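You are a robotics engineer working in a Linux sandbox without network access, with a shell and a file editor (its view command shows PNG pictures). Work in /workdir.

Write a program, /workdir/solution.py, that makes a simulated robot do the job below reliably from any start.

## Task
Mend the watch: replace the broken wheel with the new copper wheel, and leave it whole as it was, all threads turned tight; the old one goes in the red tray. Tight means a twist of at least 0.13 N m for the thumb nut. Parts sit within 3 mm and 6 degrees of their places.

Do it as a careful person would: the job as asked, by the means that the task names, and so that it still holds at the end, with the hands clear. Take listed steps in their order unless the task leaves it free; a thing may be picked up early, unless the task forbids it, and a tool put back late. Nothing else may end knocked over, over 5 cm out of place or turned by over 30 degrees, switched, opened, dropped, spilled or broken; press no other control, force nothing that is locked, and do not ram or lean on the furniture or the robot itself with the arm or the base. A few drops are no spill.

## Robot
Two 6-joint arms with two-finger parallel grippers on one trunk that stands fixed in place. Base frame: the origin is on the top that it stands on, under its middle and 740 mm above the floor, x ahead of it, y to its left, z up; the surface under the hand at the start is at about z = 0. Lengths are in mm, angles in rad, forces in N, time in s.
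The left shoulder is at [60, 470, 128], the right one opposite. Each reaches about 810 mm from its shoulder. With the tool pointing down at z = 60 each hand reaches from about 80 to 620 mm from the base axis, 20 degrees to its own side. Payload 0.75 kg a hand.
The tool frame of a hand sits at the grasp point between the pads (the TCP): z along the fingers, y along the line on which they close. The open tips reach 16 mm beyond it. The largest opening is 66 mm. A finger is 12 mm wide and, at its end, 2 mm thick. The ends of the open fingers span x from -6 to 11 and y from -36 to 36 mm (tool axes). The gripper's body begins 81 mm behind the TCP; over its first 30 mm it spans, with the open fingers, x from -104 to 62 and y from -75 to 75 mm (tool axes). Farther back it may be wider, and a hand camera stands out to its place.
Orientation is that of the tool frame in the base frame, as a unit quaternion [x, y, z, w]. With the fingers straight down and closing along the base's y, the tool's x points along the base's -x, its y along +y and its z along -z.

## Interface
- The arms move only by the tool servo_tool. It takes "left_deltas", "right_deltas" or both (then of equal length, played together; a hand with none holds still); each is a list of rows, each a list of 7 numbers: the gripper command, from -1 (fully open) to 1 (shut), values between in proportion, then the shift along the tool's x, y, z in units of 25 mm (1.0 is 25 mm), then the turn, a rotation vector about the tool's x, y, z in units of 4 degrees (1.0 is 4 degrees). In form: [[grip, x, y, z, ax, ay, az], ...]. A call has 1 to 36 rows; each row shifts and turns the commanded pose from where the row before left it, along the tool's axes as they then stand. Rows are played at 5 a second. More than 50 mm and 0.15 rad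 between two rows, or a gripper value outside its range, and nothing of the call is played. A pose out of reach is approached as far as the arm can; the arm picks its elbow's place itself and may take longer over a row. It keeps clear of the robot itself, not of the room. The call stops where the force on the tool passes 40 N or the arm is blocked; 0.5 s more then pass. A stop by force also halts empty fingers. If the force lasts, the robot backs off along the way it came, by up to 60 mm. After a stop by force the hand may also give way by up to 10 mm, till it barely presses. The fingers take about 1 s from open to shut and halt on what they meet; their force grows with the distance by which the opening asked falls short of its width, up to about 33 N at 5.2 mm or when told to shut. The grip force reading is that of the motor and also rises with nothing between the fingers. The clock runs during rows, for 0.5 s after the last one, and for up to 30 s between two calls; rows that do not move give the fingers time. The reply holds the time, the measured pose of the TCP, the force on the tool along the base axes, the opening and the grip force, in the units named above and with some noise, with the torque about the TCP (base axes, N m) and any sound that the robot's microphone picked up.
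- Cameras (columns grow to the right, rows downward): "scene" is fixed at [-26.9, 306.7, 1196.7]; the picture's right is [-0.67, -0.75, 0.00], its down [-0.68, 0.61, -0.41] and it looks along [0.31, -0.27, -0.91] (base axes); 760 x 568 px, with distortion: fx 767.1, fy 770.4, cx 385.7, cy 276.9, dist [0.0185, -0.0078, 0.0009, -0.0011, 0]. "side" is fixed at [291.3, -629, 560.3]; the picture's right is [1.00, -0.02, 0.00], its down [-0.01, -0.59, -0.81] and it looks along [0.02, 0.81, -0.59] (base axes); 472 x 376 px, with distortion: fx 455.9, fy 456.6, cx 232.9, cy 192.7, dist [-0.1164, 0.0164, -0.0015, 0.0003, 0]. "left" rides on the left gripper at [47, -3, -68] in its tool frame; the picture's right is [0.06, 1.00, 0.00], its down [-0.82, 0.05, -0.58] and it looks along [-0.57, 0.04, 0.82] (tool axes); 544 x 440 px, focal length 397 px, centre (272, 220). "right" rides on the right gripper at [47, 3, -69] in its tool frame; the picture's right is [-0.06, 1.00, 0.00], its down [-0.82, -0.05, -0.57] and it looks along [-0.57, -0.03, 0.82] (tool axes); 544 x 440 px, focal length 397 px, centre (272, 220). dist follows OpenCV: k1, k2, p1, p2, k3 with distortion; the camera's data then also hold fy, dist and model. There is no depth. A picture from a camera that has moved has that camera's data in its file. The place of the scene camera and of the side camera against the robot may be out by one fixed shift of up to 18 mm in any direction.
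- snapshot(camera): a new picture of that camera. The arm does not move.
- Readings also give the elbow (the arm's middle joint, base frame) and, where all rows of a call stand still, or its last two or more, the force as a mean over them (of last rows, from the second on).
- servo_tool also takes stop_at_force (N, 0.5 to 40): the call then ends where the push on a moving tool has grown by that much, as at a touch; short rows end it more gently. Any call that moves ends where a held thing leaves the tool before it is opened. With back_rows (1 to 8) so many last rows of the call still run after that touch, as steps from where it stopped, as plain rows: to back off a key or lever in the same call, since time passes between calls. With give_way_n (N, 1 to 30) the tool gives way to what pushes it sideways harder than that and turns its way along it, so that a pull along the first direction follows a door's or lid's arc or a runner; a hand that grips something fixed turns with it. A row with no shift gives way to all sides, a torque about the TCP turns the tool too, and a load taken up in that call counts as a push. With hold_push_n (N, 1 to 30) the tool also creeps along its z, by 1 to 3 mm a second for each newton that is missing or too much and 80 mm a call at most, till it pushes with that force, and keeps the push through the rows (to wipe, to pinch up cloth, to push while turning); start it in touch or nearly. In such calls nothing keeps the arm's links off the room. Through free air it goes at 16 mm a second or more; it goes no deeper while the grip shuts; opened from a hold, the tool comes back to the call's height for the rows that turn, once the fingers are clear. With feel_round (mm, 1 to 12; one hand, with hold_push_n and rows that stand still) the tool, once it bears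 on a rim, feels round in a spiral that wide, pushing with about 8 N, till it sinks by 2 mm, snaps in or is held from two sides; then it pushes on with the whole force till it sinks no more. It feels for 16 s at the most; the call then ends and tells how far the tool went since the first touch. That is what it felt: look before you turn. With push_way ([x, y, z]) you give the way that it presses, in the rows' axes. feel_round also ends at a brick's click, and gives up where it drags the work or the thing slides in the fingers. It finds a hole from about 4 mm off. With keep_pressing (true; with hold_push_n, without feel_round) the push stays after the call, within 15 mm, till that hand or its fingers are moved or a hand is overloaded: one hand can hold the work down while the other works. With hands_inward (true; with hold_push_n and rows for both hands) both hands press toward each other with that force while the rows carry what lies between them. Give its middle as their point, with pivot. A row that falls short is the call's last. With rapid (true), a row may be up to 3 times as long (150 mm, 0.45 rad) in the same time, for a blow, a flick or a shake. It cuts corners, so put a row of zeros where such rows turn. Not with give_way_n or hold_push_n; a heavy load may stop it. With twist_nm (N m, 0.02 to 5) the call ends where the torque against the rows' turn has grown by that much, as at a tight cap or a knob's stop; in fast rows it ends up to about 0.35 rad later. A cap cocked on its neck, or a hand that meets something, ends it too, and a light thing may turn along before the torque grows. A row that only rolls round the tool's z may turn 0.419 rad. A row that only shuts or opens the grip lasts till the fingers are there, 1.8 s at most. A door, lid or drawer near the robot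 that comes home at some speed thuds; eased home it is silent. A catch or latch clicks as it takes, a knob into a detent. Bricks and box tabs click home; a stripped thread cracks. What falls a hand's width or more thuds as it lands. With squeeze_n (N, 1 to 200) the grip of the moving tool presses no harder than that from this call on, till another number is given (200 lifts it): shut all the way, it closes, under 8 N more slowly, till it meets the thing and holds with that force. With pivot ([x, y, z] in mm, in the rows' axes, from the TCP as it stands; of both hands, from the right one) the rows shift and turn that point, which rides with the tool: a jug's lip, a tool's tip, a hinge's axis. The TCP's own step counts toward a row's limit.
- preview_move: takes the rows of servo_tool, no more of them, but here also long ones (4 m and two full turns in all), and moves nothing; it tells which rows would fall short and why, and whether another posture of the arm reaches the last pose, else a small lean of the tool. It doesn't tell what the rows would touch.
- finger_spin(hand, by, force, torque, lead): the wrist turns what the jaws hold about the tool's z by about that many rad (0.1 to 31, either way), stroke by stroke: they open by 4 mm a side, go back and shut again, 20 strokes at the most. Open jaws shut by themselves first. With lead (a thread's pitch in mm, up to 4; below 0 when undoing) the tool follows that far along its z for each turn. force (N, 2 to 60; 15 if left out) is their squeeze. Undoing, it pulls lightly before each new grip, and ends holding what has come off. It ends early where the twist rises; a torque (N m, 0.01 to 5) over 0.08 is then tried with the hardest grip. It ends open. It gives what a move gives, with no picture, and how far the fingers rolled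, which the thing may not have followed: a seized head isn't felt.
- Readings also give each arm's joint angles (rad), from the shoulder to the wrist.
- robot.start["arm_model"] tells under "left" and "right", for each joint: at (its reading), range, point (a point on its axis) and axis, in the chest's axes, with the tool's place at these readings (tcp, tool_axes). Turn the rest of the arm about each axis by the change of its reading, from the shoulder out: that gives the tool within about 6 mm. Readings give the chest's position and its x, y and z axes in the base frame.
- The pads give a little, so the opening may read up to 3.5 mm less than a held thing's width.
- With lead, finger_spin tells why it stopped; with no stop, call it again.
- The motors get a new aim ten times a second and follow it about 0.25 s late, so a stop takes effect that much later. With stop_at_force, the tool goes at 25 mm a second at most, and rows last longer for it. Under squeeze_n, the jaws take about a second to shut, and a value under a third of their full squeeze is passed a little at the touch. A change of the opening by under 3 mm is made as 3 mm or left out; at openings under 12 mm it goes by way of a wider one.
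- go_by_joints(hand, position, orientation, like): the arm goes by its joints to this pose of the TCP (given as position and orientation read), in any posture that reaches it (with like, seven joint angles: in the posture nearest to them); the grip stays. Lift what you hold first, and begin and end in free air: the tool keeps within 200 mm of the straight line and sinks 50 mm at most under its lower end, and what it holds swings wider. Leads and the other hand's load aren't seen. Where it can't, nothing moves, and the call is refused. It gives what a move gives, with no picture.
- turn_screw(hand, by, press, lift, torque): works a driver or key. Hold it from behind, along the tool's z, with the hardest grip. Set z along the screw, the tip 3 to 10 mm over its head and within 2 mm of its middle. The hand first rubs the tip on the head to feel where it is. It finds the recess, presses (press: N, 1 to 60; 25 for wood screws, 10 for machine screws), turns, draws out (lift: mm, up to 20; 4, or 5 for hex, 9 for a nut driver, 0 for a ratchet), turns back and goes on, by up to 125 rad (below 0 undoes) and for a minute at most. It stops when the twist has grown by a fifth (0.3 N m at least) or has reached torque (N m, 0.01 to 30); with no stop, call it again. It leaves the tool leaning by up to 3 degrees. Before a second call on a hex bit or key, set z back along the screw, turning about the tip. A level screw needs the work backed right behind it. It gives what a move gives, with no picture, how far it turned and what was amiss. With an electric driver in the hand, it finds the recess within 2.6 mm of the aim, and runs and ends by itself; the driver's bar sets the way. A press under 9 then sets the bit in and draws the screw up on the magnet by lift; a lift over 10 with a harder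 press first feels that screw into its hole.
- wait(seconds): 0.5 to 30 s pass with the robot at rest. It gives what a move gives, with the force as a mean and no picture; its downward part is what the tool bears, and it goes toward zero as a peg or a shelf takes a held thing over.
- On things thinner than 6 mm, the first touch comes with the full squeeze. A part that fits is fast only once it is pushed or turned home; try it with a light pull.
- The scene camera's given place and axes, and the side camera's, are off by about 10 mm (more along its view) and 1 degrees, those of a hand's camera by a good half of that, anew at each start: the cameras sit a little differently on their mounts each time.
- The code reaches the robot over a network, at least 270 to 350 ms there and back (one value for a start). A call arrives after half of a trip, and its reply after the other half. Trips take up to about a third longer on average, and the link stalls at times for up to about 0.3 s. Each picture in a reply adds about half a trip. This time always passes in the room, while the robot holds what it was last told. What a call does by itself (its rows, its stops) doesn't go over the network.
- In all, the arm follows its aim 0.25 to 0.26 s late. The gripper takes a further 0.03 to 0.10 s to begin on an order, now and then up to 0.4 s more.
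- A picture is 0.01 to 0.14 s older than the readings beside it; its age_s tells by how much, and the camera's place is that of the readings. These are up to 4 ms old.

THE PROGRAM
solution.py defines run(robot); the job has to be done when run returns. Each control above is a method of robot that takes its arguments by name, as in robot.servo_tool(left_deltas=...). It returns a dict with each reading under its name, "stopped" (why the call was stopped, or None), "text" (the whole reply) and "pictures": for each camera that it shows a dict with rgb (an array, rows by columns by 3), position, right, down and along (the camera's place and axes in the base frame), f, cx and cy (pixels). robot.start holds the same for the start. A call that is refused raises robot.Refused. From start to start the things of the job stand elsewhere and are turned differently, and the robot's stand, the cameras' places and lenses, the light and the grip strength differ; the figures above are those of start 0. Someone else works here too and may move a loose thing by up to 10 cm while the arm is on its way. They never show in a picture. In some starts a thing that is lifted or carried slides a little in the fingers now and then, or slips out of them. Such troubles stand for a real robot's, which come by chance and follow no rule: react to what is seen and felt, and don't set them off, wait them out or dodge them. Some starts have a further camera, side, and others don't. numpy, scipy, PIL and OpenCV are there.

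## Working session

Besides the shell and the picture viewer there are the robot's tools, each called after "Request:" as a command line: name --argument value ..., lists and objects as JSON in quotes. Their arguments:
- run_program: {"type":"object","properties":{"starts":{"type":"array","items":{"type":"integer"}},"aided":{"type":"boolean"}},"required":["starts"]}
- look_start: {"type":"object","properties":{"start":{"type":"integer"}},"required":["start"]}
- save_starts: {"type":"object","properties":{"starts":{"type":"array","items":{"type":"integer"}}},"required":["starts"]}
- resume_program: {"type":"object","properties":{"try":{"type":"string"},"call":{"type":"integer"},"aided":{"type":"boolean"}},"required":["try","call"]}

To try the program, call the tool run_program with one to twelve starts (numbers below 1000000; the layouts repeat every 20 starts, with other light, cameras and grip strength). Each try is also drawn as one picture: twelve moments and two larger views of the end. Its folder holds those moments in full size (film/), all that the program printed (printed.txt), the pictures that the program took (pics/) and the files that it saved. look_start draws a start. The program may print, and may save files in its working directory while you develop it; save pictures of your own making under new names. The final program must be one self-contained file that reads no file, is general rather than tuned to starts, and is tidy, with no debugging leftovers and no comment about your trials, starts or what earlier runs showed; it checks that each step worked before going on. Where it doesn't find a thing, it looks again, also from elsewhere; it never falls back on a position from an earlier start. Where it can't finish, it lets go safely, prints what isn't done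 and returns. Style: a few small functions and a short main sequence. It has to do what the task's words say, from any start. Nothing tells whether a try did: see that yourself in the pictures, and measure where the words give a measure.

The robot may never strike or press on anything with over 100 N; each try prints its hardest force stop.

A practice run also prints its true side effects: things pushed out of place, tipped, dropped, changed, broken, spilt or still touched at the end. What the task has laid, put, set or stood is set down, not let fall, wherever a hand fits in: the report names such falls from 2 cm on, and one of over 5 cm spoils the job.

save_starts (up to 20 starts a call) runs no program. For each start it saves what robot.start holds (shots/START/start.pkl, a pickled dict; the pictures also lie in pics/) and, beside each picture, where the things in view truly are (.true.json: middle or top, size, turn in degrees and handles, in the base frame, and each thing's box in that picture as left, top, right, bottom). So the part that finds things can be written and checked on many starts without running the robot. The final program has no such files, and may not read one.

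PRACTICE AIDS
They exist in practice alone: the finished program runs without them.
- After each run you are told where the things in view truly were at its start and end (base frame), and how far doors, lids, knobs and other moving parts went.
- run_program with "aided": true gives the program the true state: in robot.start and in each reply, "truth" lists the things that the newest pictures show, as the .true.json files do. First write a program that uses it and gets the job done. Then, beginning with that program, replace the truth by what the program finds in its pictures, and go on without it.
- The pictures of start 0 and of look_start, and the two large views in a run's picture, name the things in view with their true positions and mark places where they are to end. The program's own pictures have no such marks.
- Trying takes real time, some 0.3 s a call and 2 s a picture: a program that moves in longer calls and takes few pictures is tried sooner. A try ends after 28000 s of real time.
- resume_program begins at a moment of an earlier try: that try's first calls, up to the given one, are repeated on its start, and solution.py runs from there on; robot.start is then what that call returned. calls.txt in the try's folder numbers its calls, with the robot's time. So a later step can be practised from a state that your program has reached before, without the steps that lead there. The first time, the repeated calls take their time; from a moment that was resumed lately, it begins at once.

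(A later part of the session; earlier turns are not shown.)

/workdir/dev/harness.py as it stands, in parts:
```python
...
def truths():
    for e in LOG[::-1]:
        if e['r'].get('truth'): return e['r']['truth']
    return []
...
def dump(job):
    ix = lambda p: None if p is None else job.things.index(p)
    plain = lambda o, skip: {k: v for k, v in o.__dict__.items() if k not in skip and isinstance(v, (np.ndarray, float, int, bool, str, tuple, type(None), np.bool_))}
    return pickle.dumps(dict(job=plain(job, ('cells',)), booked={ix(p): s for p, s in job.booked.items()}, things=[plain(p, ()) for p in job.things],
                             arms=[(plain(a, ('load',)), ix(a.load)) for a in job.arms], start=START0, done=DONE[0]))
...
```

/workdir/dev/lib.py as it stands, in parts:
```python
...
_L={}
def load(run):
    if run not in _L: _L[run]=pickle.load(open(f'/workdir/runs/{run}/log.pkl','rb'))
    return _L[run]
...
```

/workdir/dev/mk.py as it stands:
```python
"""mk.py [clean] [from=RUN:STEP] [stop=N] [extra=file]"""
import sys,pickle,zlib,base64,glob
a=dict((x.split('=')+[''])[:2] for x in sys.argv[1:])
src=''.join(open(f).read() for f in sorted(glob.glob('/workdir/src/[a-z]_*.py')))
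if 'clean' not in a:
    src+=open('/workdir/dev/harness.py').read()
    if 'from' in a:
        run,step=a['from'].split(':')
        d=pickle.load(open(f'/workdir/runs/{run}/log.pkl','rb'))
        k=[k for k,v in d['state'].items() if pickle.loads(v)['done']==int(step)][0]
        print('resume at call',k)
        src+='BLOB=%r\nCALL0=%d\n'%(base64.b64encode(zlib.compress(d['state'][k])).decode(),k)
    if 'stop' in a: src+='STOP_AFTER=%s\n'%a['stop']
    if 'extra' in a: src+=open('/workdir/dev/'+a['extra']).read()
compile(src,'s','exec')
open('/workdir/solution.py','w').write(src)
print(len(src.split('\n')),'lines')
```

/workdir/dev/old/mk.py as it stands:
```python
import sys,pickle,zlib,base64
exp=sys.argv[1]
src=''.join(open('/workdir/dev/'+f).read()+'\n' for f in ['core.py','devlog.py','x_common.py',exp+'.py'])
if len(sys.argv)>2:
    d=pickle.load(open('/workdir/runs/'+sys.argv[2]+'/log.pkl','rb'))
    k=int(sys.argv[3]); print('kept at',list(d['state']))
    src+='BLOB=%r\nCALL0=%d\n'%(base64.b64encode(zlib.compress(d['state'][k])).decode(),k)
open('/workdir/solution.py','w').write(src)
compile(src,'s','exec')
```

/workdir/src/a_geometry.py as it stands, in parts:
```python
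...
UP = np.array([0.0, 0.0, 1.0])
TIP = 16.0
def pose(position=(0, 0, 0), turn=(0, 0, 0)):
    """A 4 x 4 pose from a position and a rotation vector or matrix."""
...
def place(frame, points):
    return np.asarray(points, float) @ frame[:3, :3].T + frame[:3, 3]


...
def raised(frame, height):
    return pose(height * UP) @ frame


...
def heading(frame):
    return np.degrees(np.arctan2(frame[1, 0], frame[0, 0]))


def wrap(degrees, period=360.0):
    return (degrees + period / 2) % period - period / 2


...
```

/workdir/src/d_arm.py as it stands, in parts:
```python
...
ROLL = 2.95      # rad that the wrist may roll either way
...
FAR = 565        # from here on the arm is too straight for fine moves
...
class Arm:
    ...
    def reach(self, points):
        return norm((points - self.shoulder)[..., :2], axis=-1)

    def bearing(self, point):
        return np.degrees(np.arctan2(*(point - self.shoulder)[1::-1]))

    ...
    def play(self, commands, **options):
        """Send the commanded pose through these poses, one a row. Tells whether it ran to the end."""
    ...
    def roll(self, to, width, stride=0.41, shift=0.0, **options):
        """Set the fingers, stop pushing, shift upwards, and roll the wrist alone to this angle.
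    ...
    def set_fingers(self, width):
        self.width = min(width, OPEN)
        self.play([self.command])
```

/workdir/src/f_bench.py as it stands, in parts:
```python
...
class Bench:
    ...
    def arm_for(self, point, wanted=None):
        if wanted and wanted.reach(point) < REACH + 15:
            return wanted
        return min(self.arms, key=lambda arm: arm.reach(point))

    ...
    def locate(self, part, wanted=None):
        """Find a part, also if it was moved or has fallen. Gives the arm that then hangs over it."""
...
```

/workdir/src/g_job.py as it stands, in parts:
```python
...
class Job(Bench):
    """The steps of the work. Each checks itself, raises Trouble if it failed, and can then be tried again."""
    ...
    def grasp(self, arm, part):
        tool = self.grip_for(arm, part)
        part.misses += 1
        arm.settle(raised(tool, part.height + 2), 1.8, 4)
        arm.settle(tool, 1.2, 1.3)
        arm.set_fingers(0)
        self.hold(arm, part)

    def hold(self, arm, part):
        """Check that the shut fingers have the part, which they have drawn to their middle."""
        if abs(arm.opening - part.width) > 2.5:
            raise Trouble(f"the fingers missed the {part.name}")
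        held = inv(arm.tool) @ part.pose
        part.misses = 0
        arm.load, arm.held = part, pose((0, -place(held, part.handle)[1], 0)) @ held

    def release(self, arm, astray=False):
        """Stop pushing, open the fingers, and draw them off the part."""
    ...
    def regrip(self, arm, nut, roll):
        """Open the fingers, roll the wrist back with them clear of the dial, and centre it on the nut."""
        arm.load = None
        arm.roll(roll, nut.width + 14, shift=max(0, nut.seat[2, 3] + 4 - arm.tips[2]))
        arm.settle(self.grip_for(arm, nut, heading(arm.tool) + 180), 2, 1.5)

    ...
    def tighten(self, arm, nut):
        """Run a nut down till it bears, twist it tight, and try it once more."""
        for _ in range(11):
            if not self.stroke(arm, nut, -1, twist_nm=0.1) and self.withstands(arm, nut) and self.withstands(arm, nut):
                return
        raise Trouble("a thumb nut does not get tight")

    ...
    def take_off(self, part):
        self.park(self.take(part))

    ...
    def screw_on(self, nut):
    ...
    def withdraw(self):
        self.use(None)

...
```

```bash
cd /workdir; ls runs/011_start0; tail -75 runs/011_start0/printed.txt | cut -c1-200; ls runs/011_start0/*.txt | xargs wc
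```

```text
calls.txt
film
film.png
log.pkl
pics
printed.txt
solution.py
194  l t432 tips [36.01 63.26 49.15] lean [-0.1   0.03] yaw -90.4 cmd- [ 0.62 -1.02  1.09] F [0.4, -0.7, 2.0] Tz 0.01 o 19.3 33.3 
(0, 1.6) part [ 0.12  1.25 54.49] [([353.0, 124.0, 59.0], -75.0, 0)]
    part [ 0.28  0.59 46.01] [([353.0, 123.0, 51.0], -75.0, 0)]
200  l t450 tips [35.88 63.35 49.32] lean [-0.41 -0.19] yaw -90.1 cmd- [ 0.28 -0.82  0.69] F [-1.3, 3.1, -0.3] Tz 0.03 o 19.3 33.0 
(-2.2, 0) part [-1.98 -0.41 53.39] [([351.0, 122.0, 57.0], -75.0, 2)]
    part [ 0.13 -1.22 47.31] [([353.0, 123.0, 51.0], -75.0, 0)]
206  l t467 tips [35.71 61.56 50.62] lean [-0.71 -0.5 ] yaw -90.3 cmd- [-1.61 -0.69 -1.08] F [-3.0, 3.2, -3.2] Tz -0.02 o 19.3 33.1 
(0, -2.8) part [-1.33 -1.5  53.92] [([352.0, 122.0, 57.0], -75.0, 1)]
    part [ 0.4  -3.04 49.3 ] [([353.0, 121.0, 53.0], -75.0, 3)]
212  l t485 tips [36.01 59.72 52.62] lean [-0.49 -0.25] yaw -90.4 cmd- [ 0.59 -1.72 -3.32] F [-6.4, 7.8, 3.5] Tz -0.01 o 19.3 33.0 
(0, 0) part [-0.73 -0.04 53.53] [([352.0, 124.0, 57.0], -75.0, 3)]
    part [-0.26 -0.99 47.11] [([353.0, 123.0, 51.0], -75.0, 0)]
218  l t503 tips [35.35 61.75 50.42] lean [-0.25 -0.02] yaw -90.3 cmd- [ 1.27  0.04 -1.2 ] F [2.7, -3.1, 7.6] Tz -0.03 o 19.3 32.7 
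222 grip l t510 tips [36.2  61.16 49.86] lean [-0.53 -0.19] yaw 117.3 cmd- [ 0.47  0.54 -0.6 ] F [-0.4, 1.2, 0.9] Tz -0.04 o 19.9 9.6 
223 turn l t515 tips [36.22 61.57 49.1 ] lean [-0.46 -0.12] yaw 145.6 cmd- [0.47 0.14 0.2 ] F [1.0, -1.9, 0.2] Tz 0.01 o 19.9 9.2 
[([353.0, 123.0, 50.0], -47.0, 0)]
227 grip l t523 tips [35.83 61.44 48.48] lean [-0.46 -0.13] yaw 117.3 cmd- [ 0.87  0.24 -0.1 ] F [-1.1, 2.2, -0.9] Tz -0.01 o 19.9 9.5 
228 turn l t527 tips [35.87 61.86 47.97] lean [-0.46 -0.09] yaw 145.6 cmd- [ 0.87 -0.16  0.4 ] F [1.4, -1.3, 0.6] Tz 0.07 o 19.9 8.5 
[([353.0, 123.0, 49.0], -18.0, 0)]
232 grip l t535 tips [35.61 61.9  47.76] lean [-0.42 -0.03] yaw 117.5 cmd- [ 1.07 -0.16 -0.3 ] F [-1.6, 1.5, -0.7] Tz 0.01 o 19.9 9.3 
233 turn l t540 tips [36.08 61.94 47.16] lean [-0.44 -0.09] yaw 145.9 cmd- [ 0.67 -0.26  0.3 ] F [-1.8, 3.3, -0.6] Tz 0.04 o 19.9 9.0 
[([353.0, 123.0, 48.0], 11.0, 0)]
237 grip l t548 tips [35.94 61.96 47.18] lean [-0.4  -0.05] yaw 117.2 cmd- [ 0.77 -0.26 -0.6 ] F [-1.9, 2.3, 0.0] Tz 0.02 o 19.9 9.4 
238 turn l t552 tips [35.83 61.72 46.57] lean [-0.45 -0.06] yaw 145.9 cmd- [ 0.87  0.04 -0.  ] F [1.5, -2.4, -0.1] Tz 0.03 o 19.9 8.9 
[([353.0, 123.0, 47.0], 41.0, 0)]
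242 grip l t560 tips [35.88 61.32 46.66] lean [-0.42 -0.06] yaw 117.6 cmd- [ 0.77  0.44 -1.  ] F [-4.7, 6.0, 0.5] Tz -0.01 o 19.9 9.7 
243 turn l t565 tips [36.19 61.47 45.9 ] lean [-0.47 -0.1 ] yaw 145.6 cmd- [ 0.57  0.24 -0.2 ] F [1.6, -1.4, 0.2] Tz 0.04 o 19.9 9.2 
[([353.0, 123.0, 46.0], 70.0, 0)]
247 grip l t573 tips [36.16 61.23 45.59] lean [-0.52 -0.11] yaw 117.4 cmd- [ 0.57  0.54 -0.8 ] F [-1.5, 1.2, -0.3] Tz 0.01 o 19.9 9.0 
248 turn l t577 tips [36.47 61.83 45.11] lean [-0.55 -0.03] yaw 146.0 cmd- [ 0.27 -0.16 -0.3 ] F [5.1, -5.7, 1.1] Tz 0.06 o 19.9 9.1 
[([353.0, 123.0, 45.0], 101.0, 0)]
252 grip l t585 tips [36.32 61.55 44.77] lean [-0.5  -0.15] yaw 117.5 cmd- [ 0.47  0.14 -0.9 ] F [-1.1, 2.6, -0.7] Tz 0.01 o 19.9 9.3 
253 turn l t589 tips [36.69 64.99 44.12] lean [0.06 0.11] yaw -81.4 cmd- [ 1.01 -0.94  1.91] F [-2.9, 4.5, 0.7] Tz -0.15 o 19.6 8.2 stopped in row 10 (left hand): the torque grew by the amount asked; 
[([355.0, 122.0, 45.0], -83.0, 0)]
257 hard l t595 tips [37.96 63.26 43.86] lean [-0.38 -0.26] yaw 66.6 cmd- [-0.09  0.66  1.31] F [2.1, -2.3, 1.8] Tz 0.02 o 19.8 33.3 
258 tw -0.016 l t596 tips [37.96 63.25 43.87] lean [-0.41 -0.23] yaw 66.5 cmd- [-0.09  0.66  1.31] F [2.8, -4.0, 1.4] Tz 0.08 o 19.8 33.2 
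[([355.0, 122.0, 45.0], -83.0, 0)]
259 tw -0.029 l t597 tips [37.96 63.3  43.86] lean [-0.43 -0.24] yaw 66.4 cmd- [-0.09  0.66  1.31] F [2.6, -3.9, 1.8] Tz 0.21 o 19.8 32.7 
[([355.0, 122.0, 45.0], -83.0, 0)]
260 tw -0.032 l t598 tips [37.97 63.26 43.85] lean [-0.49 -0.23] yaw 65.7 cmd- [-0.09  0.66  1.31] F [3.1, -3.5, 2.7] Tz 0.2 o 19.8 32.6 
[([355.0, 122.0, 45.0], -84.0, 0)]
261 tw -0.036 l t599 tips [38.06 63.29 43.88] lean [-0.48 -0.3 ] yaw 65.1 cmd- [-0.19  0.66  1.31] F [2.8, -3.5, 0.3] Tz 0.24 o 19.8 33.0 
[([355.0, 122.0, 45.0], -84.0, 0)]
262 tw -0.033 l t600 tips [37.61 63.5  43.96] lean [-0.3  -0.16] yaw 64.0 cmd- [0.21 0.46 1.21] F [-4.9, 6.5, 0.2] Tz 0.17 o 19.8 33.2 
[([354.0, 123.0, 45.0], -85.0, 0)]
263 tw -0.036 l t602 tips [37.59 63.54 43.85] lean [-0.28 -0.14] yaw 63.3 cmd- [0.21 0.46 1.31] F [-0.2, 0.7, -0.6] Tz 0.25 o 19.8 32.8 
[([354.0, 123.0, 45.0], -86.0, 0)]
264 tw -0.033 l t602 tips [37.69 63.47 43.97] lean [-0.34 -0.15] yaw 62.3 cmd- [0.11 0.46 1.21] F [-4.1, 4.1, -0.1] Tz 0.23 o 19.8 33.3 
[([354.0, 123.0, 45.0], -87.0, 0)]
265 tw -0.040 l t604 tips [37.72 63.4  43.88] lean [-0.33 -0.17] yaw 61.8 cmd- [0.11 0.56 1.31] F [0.2, 0.3, 1.3] Tz 0.24 o 19.8 32.9 
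[([354.0, 123.0, 45.0], -87.0, 0)]
266 tw -0.039 l t605 tips [37.7  63.43 43.87] lean [-0.31 -0.16] yaw 60.9 cmd- [0.11 0.56 1.31] F [1.4, 1.0, 0.8] Tz 0.23 o 19.8 32.7 
[([354.0, 123.0, 45.0], -87.0, 0)]
267 tw -0.036 l t606 tips [37.8  63.51 43.87] lean [-0.3  -0.18] yaw 59.9 cmd- [0.01 0.46 1.31] F [0.0, -1.1, 1.4] Tz 0.27 o 19.8 33.0 
[([354.0, 123.0, 45.0], -88.0, 0)]
268 tw -0.035 l t607 tips [37.78 63.44 43.84] lean [-0.29 -0.2 ] yaw 58.9 cmd- [0.01 0.56 1.31] F [2.8, -3.1, 3.0] Tz 0.25 o 19.8 32.4 
[([354.0, 123.0, 45.0], -88.0, 0)]
269 tw -0.041 l t608 tips [37.93 63.41 43.86] lean [-0.33 -0.22] yaw 58.4 cmd- [-0.09  0.56  1.31] F [3.1, -2.8, 3.1] Tz 0.27 o 19.8 33.6 
[([354.0, 123.0, 45.0], -88.0, 0)]
270 tw -0.036 l t609 tips [37.93 63.49 43.86] lean [-0.32 -0.24] yaw 57.3 cmd- [-0.09  0.46  1.31] F [3.2, -3.2, 2.5] Tz 0.23 o 19.8 32.8 
[([354.0, 123.0, 45.0], -88.0, 0)]
271 tw -0.023 l t610 tips [38.11 63.53 43.9 ] lean [-0.44 -0.1 ] yaw 55.8 cmd- [-0.29  0.36  1.31] F [0.6, -0.4, 0.6] Tz 0.15 o 19.7 32.4 
[([354.0, 123.0, 45.0], -89.0, 0)]
272 tw -0.029 l t611 tips [38.54 63.97 43.97] lean [-0.37 -0.18] yaw 50.5 cmd- [-0.69 -0.04  1.21] F [-3.1, 3.9, 0.6] Tz 0.08 o 19.5 32.8 
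[([354.0, 123.0, 45.0], -89.0, 0)]
273 tw -0.041 l t612 tips [38.86 64.16 44.06] lean [-0.37 -0.21] yaw 45.5 cmd- [-0.99 -0.24  1.11] F [-0.9, 4.7, 0.3] Tz 0.23 o 19.4 33.6 
[([354.0, 123.0, 45.0], -89.0, 0)]
274 tw -0.043 l t613 tips [39.58 64.33 44.07] lean [-0.36 -0.27] yaw 39.9 cmd- [-1.69 -0.44  1.11] F [-1.2, 2.5, -0.7] Tz 0.36 o 19.5 33.7 
[([354.0, 123.0, 45.0], -93.0, 0)]
275 tw -0.048 l t614 tips [39.98 64.24 44.09] lean [-0.41 -0.31] yaw 34.5 cmd- [-2.09 -0.34  1.11] F [1.6, -0.8, -1.4] Tz 0.42 o 19.5 33.2 
[([354.0, 123.0, 45.0], -96.0, 0)]
276 tw -0.049 l t616 tips [40.29 63.99 43.97] lean [-0.45 -0.37] yaw 28.8 cmd- [-2.39 -0.04  1.21] F [1.2, -0.8, 0.1] Tz 0.39 o 19.7 33.6 
[([354.0, 123.0, 45.0], -97.0, 0)]
277 tw -0.038 l t617 tips [40.5  63.55 43.98] lean [-0.56 -0.43] yaw 22.4 cmd- [-2.59  0.36  1.21] F [3.6, -4.0, -0.4] Tz 0.27 o 19.9 32.6 
[([354.0, 123.0, 45.0], -97.0, 0)]
  280  1120  6207 runs/011_start0/calls.txt
   85  1470  7749 runs/011_start0/printed.txt
  365  2590 13956 total
```

```bash
cd /workdir; cat > dev/t42.py <<'E'
exec(open('/workdir/dev/lib.py').read())
import re
def nuts(e): return [t for t in e['r'].get('truth',[]) if t['name']=='thumb nut']
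def show(run,lo,hi,xy):
    d=load(run)
    for i in range(lo,hi):
        e=d['log'][i]
        if 'side' not in e: continue
        s=e['side']; r=e['r']; P=np.array(r[s+'_position'])
        n=min(nuts(e),key=lambda t:norm(np.array(t['centre'])[:2]-P[:2]),default=None)
        print(i,e['tag'][:26].ljust(26),place(e['est'],TIP*UP).round(1),'y%.0f'%wrap(heading(e['est'])+180),'Tz',r[s+'_wrist_torque'][2],'gf',r[s+'_gripper_force'],(r['stopped'] or '')[:17],n and (n['centre'],n['yaw']))
if __name__=='__main__':
    show('025_start424',568,640,None)
E
python3 dev/t42.py; grep -n "withstands" runs/025_start406/out.txt | cut -c1-90
```

```text
568 glide<settle<grasp         [ 35.7 -60.4  61.3] y52 Tz 0.0 gf 0.1  ([402.0, -3.0, 51.0], 36.0)
569 glide<settle<grasp         [ 37.5 -60.5  50.7] y52 Tz -0.02 gf 0.1  ([402.0, -3.0, 51.0], 36.0)
570 set_fingers<grasp<screw_on [ 37.4 -60.4  51.4] y52 Tz -0.01 gf 33.0  ([402.0, -3.0, 51.0], 36.0)
571 roll<regrip<stroke         [ 37.7 -60.5  54. ] y-139 Tz 0.01 gf 0.0  ([402.0, -3.0, 51.0], 36.0)
572 glide<settle<regrip        [ 35.2 -63.1  47.4] y-140 Tz 0.04 gf 0.0  ([402.0, -3.0, 51.0], 36.0)
573 glide<settle<regrip        [ 35.6 -61.8  51.7] y-140 Tz -0.01 gf 0.0  ([402.0, -3.0, 51.0], 36.0)
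574 glide<settle<regrip        [ 36.7 -61.6  52.9] y-139 Tz -0.01 gf 0.1  ([402.0, -3.0, 51.0], 36.0)
575 glide<settle<regrip        [ 34.9 -63.1  47.9] y-140 Tz -0.04 gf 0.0  ([402.0, -3.0, 51.0], 36.0)
576 roll<stroke<tighten        [ 36.5 -62.2  48.2] y-117 Tz 0.05 gf 32.8  ([402.0, -3.0, 50.0], 47.0)
577 roll<regrip<stroke         [ 36.4 -61.7  52.2] y-140 Tz 0.06 gf 0.0  ([402.0, -3.0, 50.0], 47.0)
578 glide<settle<regrip        [ 35.6 -63.6  48.2] y-139 Tz 0.01 gf 0.1  ([402.0, -3.0, 50.0], 47.0)
579 roll<stroke<tighten        [ 36.  -63.1  46.8] y-117 Tz -0.02 gf 33.3  ([402.0, -3.0, 49.0], 76.0)
580 roll<regrip<stroke         [ 34.9 -63.5  51.1] y-140 Tz -0.03 gf 0.1  ([402.0, -3.0, 49.0], 76.0)
581 glide<settle<regrip        [ 34.1 -63.8  48.3] y-140 Tz -0.01 gf 0.1  ([402.0, -3.0, 49.0], 76.0)
582 roll<stroke<tighten        [ 36.  -62.8  49.1] y-117 Tz 0.04 gf 33.2  ([402.0, -3.0, 48.0], 107.0)
583 roll<regrip<stroke         [ 35.6 -62.1  55.1] y-140 Tz -0.01 gf 0.0  ([402.0, -3.0, 48.0], 107.0)
584 glide<settle<regrip        [ 36.3 -62.2  52.6] y-140 Tz 0.02 gf 0.1  ([402.0, -3.0, 48.0], 107.0)
585 glide<settle<regrip        [ 34.7 -63.1  41.1] y-140 Tz 0.02 gf 0.0  ([402.0, -3.0, 48.0], 107.0)
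586 glide<settle<regrip        [ 35.7 -63.2  48.5] y-140 Tz 0.0 gf 0.1  ([402.0, -3.0, 48.0], 107.0)
587 roll<stroke<tighten        [ 36.1 -62.6  48. ] y-116 Tz 0.03 gf 33.0  ([403.0, -3.0, 47.0], 137.0)
588 roll<regrip<stroke         [ 36.6 -62.3  50.2] y-140 Tz 0.02 gf 0.1  ([403.0, -3.0, 47.0], 137.0)
589 glide<settle<regrip        [ 35.  -63.1  47.5] y-140 Tz 0.04 gf 0.0  ([403.0, -3.0, 47.0], 137.0)
590 roll<stroke<tighten        [ 36.7 -62.6  47. ] y-116 Tz 0.03 gf 32.8  ([403.0, -3.0, 46.0], 167.0)
591 roll<regrip<stroke         [ 36.7 -62.2  52.5] y-140 Tz -0.01 gf 0.1  ([403.0, -3.0, 46.0], 167.0)
592 glide<settle<regrip        [ 35.8 -63.3  47. ] y-140 Tz 0.0 gf 0.1  ([403.0, -3.0, 46.0], 167.0)
593 glide<settle<regrip        [ 36.2 -62.9  43.8] y-140 Tz 0.03 gf 0.1  ([403.0, -3.0, 46.0], 167.0)
594 roll<stroke<tighten        [ 36.7 -62.6  43.2] y-116 Tz 0.03 gf 32.9  ([403.0, -3.0, 45.0], -164.0)
595 roll<regrip<stroke         [ 36.5 -62.8  45.6] y-140 Tz 0.02 gf 0.2  ([403.0, -3.0, 45.0], -164.0)
596 roll<stroke<tighten        [ 39.1 -60.1  45.6] y33 Tz -0.15 gf 32.9 stopped in row 20 ([403.0, -3.0, 45.0], 17.0)
597 roll<regrip<withstands     [ 39.3 -60.2  44.4] y52 Tz 0.03 gf 0.0  ([403.0, -3.0, 45.0], 17.0)
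598 glide<settle<regrip        [ 36.7 -62.6  44.2] y53 Tz 0.04 gf 0.1  ([403.0, -3.0, 45.0], 17.0)
599 roll<withstands<tighten    [ 36.9 -62.1  44.2] y43 Tz -0.06 gf 32.9 stopped in row 10 ([403.0, -2.0, 45.0], 7.0)
600 roll<regrip<withstands     [ 36.2 -63.2  41.7] y52 Tz -0.01 gf 0.0  ([403.0, -2.0, 45.0], 7.0)
601 glide<settle<regrip        [ 36.1 -62.9  41.6] y52 Tz 0.0 gf 0.0  ([403.0, -2.0, 45.0], 7.0)
602 glide<settle<regrip        [ 36.5 -62.3  42.1] y52 Tz -0.01 gf 0.0  ([403.0, -2.0, 45.0], 7.0)
603 roll<withstands<tighten    [ 36.1 -60.7  41.6] y2 Tz 0.19 gf 33.2  ([403.0, -3.0, 45.0], -42.0)
604 roll<regrip<stroke         [ 35.  -59.7  44.5] y-140 Tz 0.0 gf 0.0  ([403.0, -3.0, 45.0], -43.0)
605 glide<settle<regrip        [ 34.4 -63.5  41.3] y-140 Tz 0.03 gf 0.1  ([403.0, -3.0, 45.0], -43.0)
606 glide<settle<regrip        [ 35.2 -62.6  42.4] y-140 Tz -0.01 gf 0.0  ([403.0, -3.0, 45.0], -43.0)
607 roll<stroke<tighten        [ 35.3 -62.3  41.9] y-145 Tz -0.28 gf 32.8 stopped in row 5  ([403.0, -3.0, 45.0], -43.0)
608 roll<regrip<withstands     [ 52.8 -86.4  41.4] y55 Tz 0.58 gf 0.1  ([404.0, -1.0, 45.0], -43.0)
609 glide<settle<regrip        [ 53.3 -86.2  41.6] y57 Tz 0.42 gf 0.0  ([404.0, -1.0, 45.0], -43.0)
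610 glide<settle<regrip        [ 53.7 -85.9  41.6] y58 Tz 0.52 gf 0.0  ([404.0, -1.0, 45.0], -43.0)
611 set_fingers<free_hand<let_ [ 59.1 -89.8  41.9] y57 Tz 0.0 gf 0.1  ([404.0, -1.0, 45.0], -43.0)
612 glide<free_hand<let_go     [ 58.9 -90.   61.5] y59 Tz 0.0 gf 0.0  ([404.0, -1.0, 45.0], -43.0)
613 go<rise<free_hand          [ 56.3 -92.3  88.1] y60 Tz -0.06 gf 0.1  ([404.0, -1.0, 45.0], -43.0)
614 anchor<rise<free_hand      [ 56.3 -92.3  87.6] y60 Tz -0.03 gf 0.1  ([404.0, -1.0, 45.0], -43.0)
615 go<travel<hover            [ 30.7 -66.   87.1] y54 Tz 0.02 gf 0.0  ([404.0, -1.0, 45.0], -43.0)
616 anchor<travel<hover        [ 31.2 -65.8  88.1] y54 Tz 0.02 gf 0.1  ([404.0, -1.0, 45.0], -43.0)
617 go<travel<hover            [ 35.7 -60.2  83. ] y54 Tz 0.03 gf 0.1  ([404.0, -1.0, 45.0], -43.0)
619 glide<settle<grasp         [ 36.6 -61.5  50.5] y53 Tz -0.04 gf 0.1  ([404.0, -1.0, 45.0], -43.0)
620 glide<settle<grasp         [ 37.1 -61.5  52.5] y53 Tz 0.0 gf 0.0  ([404.0, -1.0, 45.0], -43.0)
621 glide<settle<grasp         [ 36.4 -61.8  40.5] y53 Tz 0.0 gf 0.1  ([404.0, -1.0, 45.0], -43.0)
622 glide<settle<grasp         [ 36.1 -62.4  41.5] y53 Tz -0.02 gf 0.0  ([404.0, -1.0, 45.0], -43.0)
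623 glide<settle<grasp         [ 36.1 -62.5  41.4] y53 Tz 0.01 gf 0.0  ([404.0, -1.0, 45.0], -43.0)
624 glide<settle<grasp         [ 37.1 -61.2  40.9] y54 Tz 0.0 gf 0.1  ([404.0, -1.0, 45.0], -43.0)
625 glide<settle<grasp         [ 37.3 -60.8  44.4] y54 Tz -0.03 gf 0.1  ([404.0, -1.0, 45.0], -43.0)
626 set_fingers<grasp<screw_on [ 37.  -60.8  42.1] y54 Tz 0.01 gf 33.2  ([404.0, -1.0, 45.0], -43.0)
627 roll<regrip<stroke         [ 37.4 -60.2  44.8] y-140 Tz 0.03 gf 0.1  ([404.0, -1.0, 45.0], -43.0)
628 glide<settle<regrip        [ 35.7 -62.4  46.3] y-140 Tz 0.0 gf 0.0  ([404.0, -1.0, 45.0], -43.0)
629 glide<settle<regrip        [ 36.  -61.7  48.6] y-140 Tz -0.04 gf 0.0  ([404.0, -1.0, 45.0], -43.0)
630 glide<settle<regrip        [ 34.7 -62.4  45.7] y-140 Tz 0.0 gf 0.1  ([404.0, -1.0, 45.0], -43.0)
631 glide<settle<regrip        [ 35.8 -61.8  41.8] y-140 Tz 0.01 gf 0.0  ([404.0, -1.0, 45.0], -43.0)
632 roll<stroke<tighten        [ 36.8 -61.6  41.8] y-146 Tz -0.19 gf 32.5 stopped in row 5  ([403.0, -2.0, 45.0], -43.0)
633 roll<regrip<withstands     [ 36.9 -61.5  41.8] y54 Tz 0.0 gf 0.2  ([403.0, -2.0, 45.0], -43.0)
634 glide<settle<regrip        [ 35.7 -61.8  40.8] y56 Tz -0.01 gf 0.1  ([403.0, -2.0, 45.0], -43.0)
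635 glide<settle<regrip        [ 37.1 -61.   43.3] y56 Tz 0.03 gf 0.1  ([403.0, -2.0, 45.0], -43.0)
636 roll<withstands<tighten    [ 37.  -61.1  45. ] y55 Tz -0.16 gf 32.8 stopped in row 5  ([403.0, -2.0, 45.0], -43.0)
637 roll<regrip<withstands     [ 37.  -61.6  45. ] y53 Tz 0.02 gf 0.1  ([403.0, -2.0, 45.0], -43.0)
638 glide<settle<regrip        [ 37.1 -60.9  44.8] y54 Tz 0.01 gf 0.1  ([403.0, -2.0, 45.0], -43.0)
639 roll<withstands<tighten    [ 37.1 -61.2  44.6] y50 Tz -0.05 gf 33.4 stopped in row 6  ([404.0, -2.0, 45.0], -43.0)
672:    #434 l t1026 roll<withstands [37.2 62.  43.7] y-39 l1.1 c [-0.  0. -4.] F [ 5. -5.
674:    #436 l t1030 roll<withstands [37.4 61.9 43.1] y-42 l1.4 c [-0.  0. -4.] F [ 4. -5.
769:    #502 l t1220 roll<withstands [-72.5  -2.4  42.5] y-75 l0.8 c [ 0.  1. -3.] F [-1. 
774:    #507 l t1232 roll<withstands [-72.3  -1.6  42. ] y-54 l0.2 c [ 1.  0. -4.] F [-2. 
877:    #581 l t1450 roll<withstands [ 36.1 -63.8  39.7] y-98 l2.4 c [ 0.  1. -3.] F [ 2. 
884:    #588 l t1470 roll<withstands [ 37.4 -61.9  44.3] y-43 l2.5 c [-2. -1. -4.] F [-0. 
889:    #593 l t1483 roll<withstands [ 37.3 -61.9  41.6] y-46 l2.2 c [-1. -1. -4.] F [ 3. 
```

```bash
cd /workdir; cat > dev/t43.py <<'E'
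exec(open('/workdir/dev/lib.py').read())
import re
from multiprocessing import Pool
def job(run):
    try: d=load(run)
    except Exception: return []
    out=[]; cur=None; prev=None
    for i,e in enumerate(d['log']):
        if 'side' not in e: continue
        s=e['side']; r=e['r']; P=np.array(r[s+'_position'])
        n=min([t for t in r.get('truth',[]) if t['name']=='thumb nut'],key=lambda t:norm(np.array(t['centre'])[:2]-P[:2]),default=None)
        y=wrap(heading(e['est'])+180)
        if 'tighten' in e['stack'] and n:
            if cur is None: cur=dict(run=run,i=i,h0=n['yaw'],seq=[],side=s,first=None)
            if e['stack'][1] in('stroke','withstands') and e['stack'][0]=='roll':
                if cur['first'] is None: cur['first']=wrap(cur['h0']-n['yaw']-330)
                if r['stopped'] or e['stack'][1]=='withstands':
                    cur['seq'].append((e['stack'][1][0],wrap(cur['h0']-n['yaw']),wrap(prev-y),r[s+'_wrist_torque'][2],bool(r['stopped'])))
        elif cur: out.append(cur); cur=None
        prev=y
    _L.clear(); return out
runs=[os.path.basename(p) for p in sorted(glob.glob('/workdir/runs/02[2345]_*'))]
with Pool(2) as p: R=sum(p.map(job,runs),[])
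pickle.dump(R,open('/tmp/nuts.pkl','wb'))
R=[r for r in R if r['seq']]
R.sort(key=lambda r:r['seq'][-1][1])
for r in R: print(r['run'][:3]+r['run'][9:].rjust(4),r['i'],r['side'][0],'first %+.0f'%r['first'],' '.join('%s%s %.0f'%(k,'' if st else '!',a)+('(%.0f,%.2f)'%(w,tz) if k=='w' else '') for k,a,w,tz,st in r['seq']))
E
python3 dev/t43.py > /tmp/o.txt; wc -l /tmp/o.txt; head -24 /tmp/o.txt; echo ...; sed -n '50,58p' /tmp/o.txt; echo ...; tail -22 /tmp/o.txt
```

```text
96 /tmp/o.txt
025 424 627 r first +30 s 0 w 0(1,-0.16) w 0(3,-0.05)
024 313 420 l first +8 s 12 w 12(2,-0.16) w 12(1,-0.16)
024 318 549 r first +9 s 3 w 13(12,-0.05) w 13(11,0.00)
025 404 565 r first +10 s 6 w 12(11,-0.02) w 13(12,-0.05)
022 117 500 l first +8 s 6 w 13(15,-0.16) w 14(15,-0.02)
024 313 552 r first +7 s 6 w 12(6,-0.05) w 14(1,-0.10)
024 318 408 l first +8 s 10 w 13(5,-0.05) w 14(3,-0.08)
024 318 480 l first +5 s 12 w 13(6,-0.03) w 14(5,-0.06)
025 417 514 l first +8 s 7 w 14(16,-0.04) w 14(15,-0.05)
022 103 405 l first +9 s 6 w 14(21,-0.15) w 15(1,-0.11)
025 411 536 l first +8 s 7 w 15(20,-0.21) w 15(7,-0.19)
025 416 530 l first +5 s 4 w 14(10,-0.01) w 15(4,-0.01)
025 418 562 r first +12 s 3 w 15(20,-0.08) w 15(2,-0.21)
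022 102 432 l first +6 s 9 w 15(7,-0.07) w 16(2,-0.12)
022 105 485 l first +5 s 1 w 14(13,-0.13) w 16(3,-0.10)
022 108 424 l first +7 s 6 w 15(9,0.06) w 16(1,-0.05)
022 118 504 l first +6 s 5 w 15(18,-0.21) w 16(4,-0.04)
024 304 435 l first +7 s -1 w 15(32,-0.01) w 16(1,-0.08)
024 319 423 l first +8 s 3 w 14(27,-0.02) w 16(1,-0.07)
025 417 441 l first +6 s 11 w 16(9,-0.04) w 16(9,-0.16)
025 424 425 l first +5 s 10 w 15(6,-0.04) w 16(4,-0.02)
025 424 495 l first +7 s 6 w 15(15,-0.01) w 16(14,-0.06)
022 106 457 l first +7 s 13 w 15(13,-0.03) w 17(15,-0.03)
022 109 452 l first +7 s 11 w 16(13,-0.01) w 17(11,-0.01)
...
022 105 554 l first +7 s 21 w 27(7,-0.03) w 29(3,-0.14)
022 114 425 l first +6 s 17 w 29(12,-0.02) w 29(6,0.00)
024 319 645 r first +1 s 18 w 27(18,-0.04) w 29(18,-0.06)
025 403 399 l first +6 s 23 w 26(4,-0.10) w 29(2,-0.12)
025 404 493 l first +4 s 21 w 26(6,-0.03) w 29(20,-0.04)
025 416 465 l first +5 s 15 w 25(10,-0.01) w 29(13,-0.02)
025 418 484 l first +6 s 22 w 28(24,-0.12) w 29(1,-0.10)
025 426 565 l first +11 s 22 w 29(9,-0.19) w 29(8,-0.11)
022 117 434 l first +6 s 21 w 28(19,0.00) w 30(21,-0.06)
...
022 106 527 l first +7 s 21 w 29(8,0.00) w 32(6,-0.06)
022 108 495 l first +7 s 28 w 29(2,-0.07) w 32(2,-0.03)
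022 112 486 l first +10 s 25 w 32(8,-0.03) w 32(6,-0.04)
025 406 415 l first +7 s 30 w 31(2,-0.05) w 32(3,-0.07)
025 416 626 r first +15 s 21 w 31(10,-0.07) w 32(4,-0.10)
025 418 419 l first +6 s 22 w 31(18,0.00) w 32(18,-0.02)
025 419 416 l first +6 s 19 w 32(17,-0.03) w 32(17,-0.04)
025 426 495 l first +8 s 31 w 31(10,-0.06) w 32(10,-0.02)
022 112 418 l first +11 s 24 w 32(10,-0.06) w 33(10,0.00)
022 112 551 r first +7 s 23 w 32(9,-0.06) w 33(1,-0.09)
024 301 533 r first +5 s 29 w 31(3,-0.10) w 33(2,0.01)
024 315 434 l first +7 s 28 w 32(16,-0.01) w 33(15,-0.03)
025 403 539 r first +6 s 28 w 30(2,-0.13) w 33(4,-0.01)
024 309 555 r first +7 s 30 w 34(4,-0.04) w 34(2,-0.10)
025 412 566 l first +6 s 34 w 33(3,-0.03) w 34(3,-0.06)
025 419 481 l first +5 s 37 w 40(7,-0.09) w 40(6,-0.07)
025 408 521 l first +7 s 44 w 44(14,-0.10) w 45(14,-0.04)
022 108 562 r first +3 s 33 w 48(16,-0.05) w 49(7,-0.06)
022 106 689 l first +10 s 7 w 56(50,-0.15) w 55(6,0.01)
025 406 551 l first +0 s 22 w! 63(53,0.14) s 62 w 62(1,-0.09) w 63(1,-0.11)
025 424 571 r first +19 s 19 w 29(10,-0.06) w! 78(50,0.19) s 79
025 419 580 r first +3 s 76 w 86(15,-0.01) w 86(13,-0.05)
```

```bash
cd /workdir; cat > dev/x_twist.py <<'E'

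def true_yaw(arm):
    P = arm.reading[:3, 3]
    n = min([t for t in truths() if t['name'] == 'thumb nut'], key=lambda t: norm(np.array(t['centre'])[:2] - P[:2]))
    return n['yaw']
def sweep(job, arm, nut, way, count, step, label, limit=0.5):
    job.regrip(arm, nut, 0.0)
    arm.set_fingers(0)
    base, j0, out = arm.command, arm.joints[5], []
    out.append('%.0f:%.2f' % (true_yaw(arm), arm.reply[arm.side + '_wrist_torque'][2]))
    for k in range(1, count + 1):
        arm.play([base @ pose(turn=-UP * way * step * k)])
        tz = arm.reply[arm.side + '_wrist_torque'][2]
        out.append('%.0f:%.2f' % (true_yaw(arm), tz))
        if abs(tz) > limit: break
    print(label, 'wrist %.0f' % np.degrees(arm.joints[5] - j0), ' '.join(out), arm.reply.get('heard') or '')
def experiment(job):
    nut = job.nuts[0]
    arm = job.locate(nut); job.grasp(arm, nut)
    sweep(job, arm, nut, 1, 30, 0.015, 'undo as found')
    for k in range(4): sweep(job, arm, nut, -1, 30, 0.02, 'tighten')
    sweep(job, arm, nut, 1, 40, 0.02, 'undo again')
    job.hold(arm, nut); job.release(arm)
    nut = job.nuts[1]
    job.take_off(nut); job.screw_on(nut)
    arm = job.locate(nut); job.grasp(arm, nut)
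    sweep(job, arm, nut, 1, 30, 0.015, 'undo mine')
    raise Halt
_steps = Job.steps
def steps(job):
    s = _steps(job); s[4] = (experiment.__get__(job),); return s
Job.steps = steps
E
python3 dev/mk.py from=025_start404:4 extra=x_twist.py
```

```text
resume at call 98
1501 lines
```

Request:
resume_program --try "025_start404" --call 98 --aided true

```text
start 404: the program ran to its end; ended at 790 s after 351 calls; force stops 0; side effects: watch nut is still touched; picture: runs/027_start404/film.png
truly, at the start (base frame, mm): brass centre wheel middle [368.0, 60.0, 27.0], turned -90.0 degrees; copper wheel middle [270.0, -157.0, 9.0], turned -91.0 degrees; small steel wheel middle [348.0, 25.0, 21.0], turned 71.0 degrees; dial ring middle [368.0, 60.0, 36.0], turned -90.0 degrees; short hour hand middle [359.0, 44.0, 46.0], turned 150.0 degrees; long minute hand middle [393.0, 60.0, 56.0], turned -90.0 degrees; thumb nut middle [404.0, -2.0, 45.0], turned -90.0 degrees; thumb nut middle [404.0, 123.0, 45.0], turned -90.0 degrees; thumb nut middle [296.0, 60.0, 45.0], turned -90.0 degrees; centre cap middle [368.0, 60.0, 68.0], turned -90.0 degrees; broken wheel middle [357.0, 103.0, 21.0], turned -66.0 degrees; watch scrap top [404.0, -121.0, 4.0], turned 68.0 degrees; watch case middle [408.0, 60.0, 38.0], turned -90.0 degrees; red tray middle [404.0, -121.0, 10.0], turned 68.0 degrees; leaflet middle [670.0, 55.0, 133.0], turned -93.0 degrees; green plug middle [457.0, 518.0, 6.0], turned -90.0 degrees
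truly, at the end (base frame, mm): brass centre wheel middle [367.0, 60.0, 27.0], turned -90.0 degrees; copper wheel middle [270.0, -157.0, 9.0], turned -91.0 degrees; dial ring middle [367.0, 60.0, 36.0], turned -90.0 degrees; short hour hand middle [216.0, 125.0, 5.0], turned -119.0 degrees; long minute hand middle [212.0, -25.0, 5.0], turned -90.0 degrees; thumb nut middle [403.0, -2.0, 45.0], turned -90.0 degrees; thumb nut middle [403.0, 122.0, 45.0], turned -108.0 degrees; thumb nut middle [295.0, 60.0, 45.0], turned -174.0 degrees; centre cap middle [280.0, 208.0, 6.0], turned -94.0 degrees; broken wheel middle [355.0, 102.0, 21.0], turned -66.0 degrees; watch scrap top [404.0, -121.0, 4.0], turned 68.0 degrees; watch case middle [407.0, 60.0, 38.0], turned -90.0 degrees; red tray middle [404.0, -121.0, 10.0], turned 68.0 degrees; leaflet middle [670.0, 55.0, 133.0], turned -93.0 degrees
undo as found wrist 25 -90:0.03 -90:-0.02 -90:-0.14 -89:-0.16 -88:-0.12 -87:-0.09 -86:-0.09 -86:-0.15 -84:-0.10 -84:-0.09 -83:-0.08 -82:-0.06 -81:-0.06 -80:-0.06 -79:-0.07 -78:-0.07 -77:-0.08 -76:-0.06 -75:-0.02 -75:-0.07 -74:-0.06 -73:-0.07 -72:-0.06 -71:-0.05 -71:-0.07 -70:-0.09 -69:-0.07 -68:-0.05 -67:-0.04 -66:-0.05 -65:-0.04 
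tighten wrist -33 -65:-0.05 -66:0.06 -67:0.11 -68:0.03 -69:0.05 -70:0.07 -71:0.07 -72:0.07 -73:0.07 -74:0.06 -75:0.10 -76:0.08 -77:0.05 -78:0.11 -79:0.11 -81:0.08 -81:0.10 -83:0.14 -83:0.09 -85:0.12 -85:0.10 -86:0.15 -87:0.14 -88:0.14 -89:0.14 -90:0.16 -91:0.15 -92:0.23 -93:0.21 -93:0.22 -94:0.24 
tighten wrist -33 -94:-0.04 -94:0.18 -95:0.19 -95:0.21 -96:0.24 -97:0.21 -98:0.25 -98:0.22 -99:0.29 -100:0.29 -101:0.27 -101:0.26 -102:0.36 -103:0.32 -104:0.32 -104:0.32 -105:0.36 -106:0.37 -106:0.38 -107:0.38 -107:0.32 -107:0.37 -108:0.32 -108:0.35 -108:0.30 -108:0.30 -108:0.31 -109:0.30 -109:0.25 -109:0.26 -109:0.24 
tighten wrist -32 -109:0.00 -109:0.13 -109:0.25 -110:0.24 -110:0.23 -110:0.21 -110:0.23 -110:0.20 -110:0.15 -110:0.16 -110:0.15 -110:0.13 -110:0.12 -110:0.08 -110:0.14 -110:0.19 -110:0.21 -111:0.26 -111:0.29 -111:0.28 -111:0.37 -111:0.34 -112:0.36 -112:0.40 -112:0.35 -112:0.37 -112:0.35 -113:0.41 -113:0.33 -113:0.41 -113:0.40 
tighten wrist -32 -113:0.01 -114:0.20 -114:0.30 -114:0.28 -114:0.26 -114:0.26 -114:0.32 -114:0.25 -114:0.29 -115:0.22 -115:0.21 -115:0.16 -115:0.21 -115:0.17 -115:0.07 -115:0.14 -115:0.17 -115:0.16 -115:0.20 -115:0.25 -115:0.25 -115:0.29 -115:0.31 -115:0.33 -116:0.41 -116:0.38 -116:0.33 -116:0.36 -116:0.40 -116:0.38 -117:0.30 
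undo again wrist 43 -117:0.02 -117:-0.12 -117:-0.12 -117:-0.08 -117:-0.04 -116:-0.12 -116:-0.13 -116:-0.19 -116:-0.25 -116:-0.19 -116:-0.30 -116:-0.32 -115:-0.30 -115:-0.35 -114:-0.34 -114:-0.38 -113:-0.30 -113:-0.36 -112:-0.33 -112:-0.43 -111:-0.39 -111:-0.36 -111:-0.42 -110:-0.37 -110:-0.40 -110:-0.34 -110:-0.37 -109:-0.36 -109:-0.35 -109:-0.23 -109:-0.16 -109:-0.14 -109:-0.17 -109:-0.20 -109:-0.22 -108:-0.19 -108:-0.21 -108:-0.30 -108:-0.31 -108:-0.31 -107:-0.32 
undo mine wrist 25 160:-0.01 160:-0.13 160:-0.21 161:-0.24 162:-0.16 163:-0.17 164:-0.16 165:-0.14 166:-0.18 167:-0.17 168:-0.14 169:-0.15 169:-0.10 170:-0.16 171:-0.15 172:-0.13 173:-0.10 174:-0.11 175:-0.14 176:-0.12 177:-0.13 177:-0.08 178:-0.10 179:-0.10 -180:-0.09 -179:-0.08 -178:-0.08 -177:-0.08 -176:-0.09 -175:-0.07 -174:-0.06
```

```bash
cd /workdir; cat > dev/x_twist2.py <<'E'

def true_yaw(arm):
    P = arm.reading[:3, 3]
    n = min([t for t in truths() if t['name'] == 'thumb nut'], key=lambda t: norm(np.array(t['centre'])[:2] - P[:2]))
    return n['yaw']
def experiment(job):
    rng = np.random.default_rng()
    for nut in (job.nuts[0], job.nuts[2]):
        arm = job.arm_for(nut.seat[:3, 3])
        if arm.reach(nut.seat[:3, 3]) > FAR: nut.facing = arm.bearing(nut.seat[:3, 3])
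        job.locate(nut, arm); job.grasp(arm, nut); out = []
        for k in range(5):
            job.regrip(arm, nut, rng.uniform(-1.2, 0.5)); arm.roll(ROLL, 0, 0.41, 1); nut.pose = raised(nut.seat, 0.5)
            job.tighten(arm, nut)
            out.append('%.0f' % wrap(-90 - true_yaw(arm)))
        print(arm.side, '%.0f' % arm.reach(nut.seat[:3, 3]), 'past as-found:', ' '.join(out))
        job.release(arm)
    job.withdraw()
    raise Halt
_steps = Job.steps
def steps(job):
    s = _steps(job); s[1] = (experiment.__get__(job),); return s
Job.steps = steps
E
python3 dev/mk.py extra=x_twist2.py
```

```text
1490 lines
```

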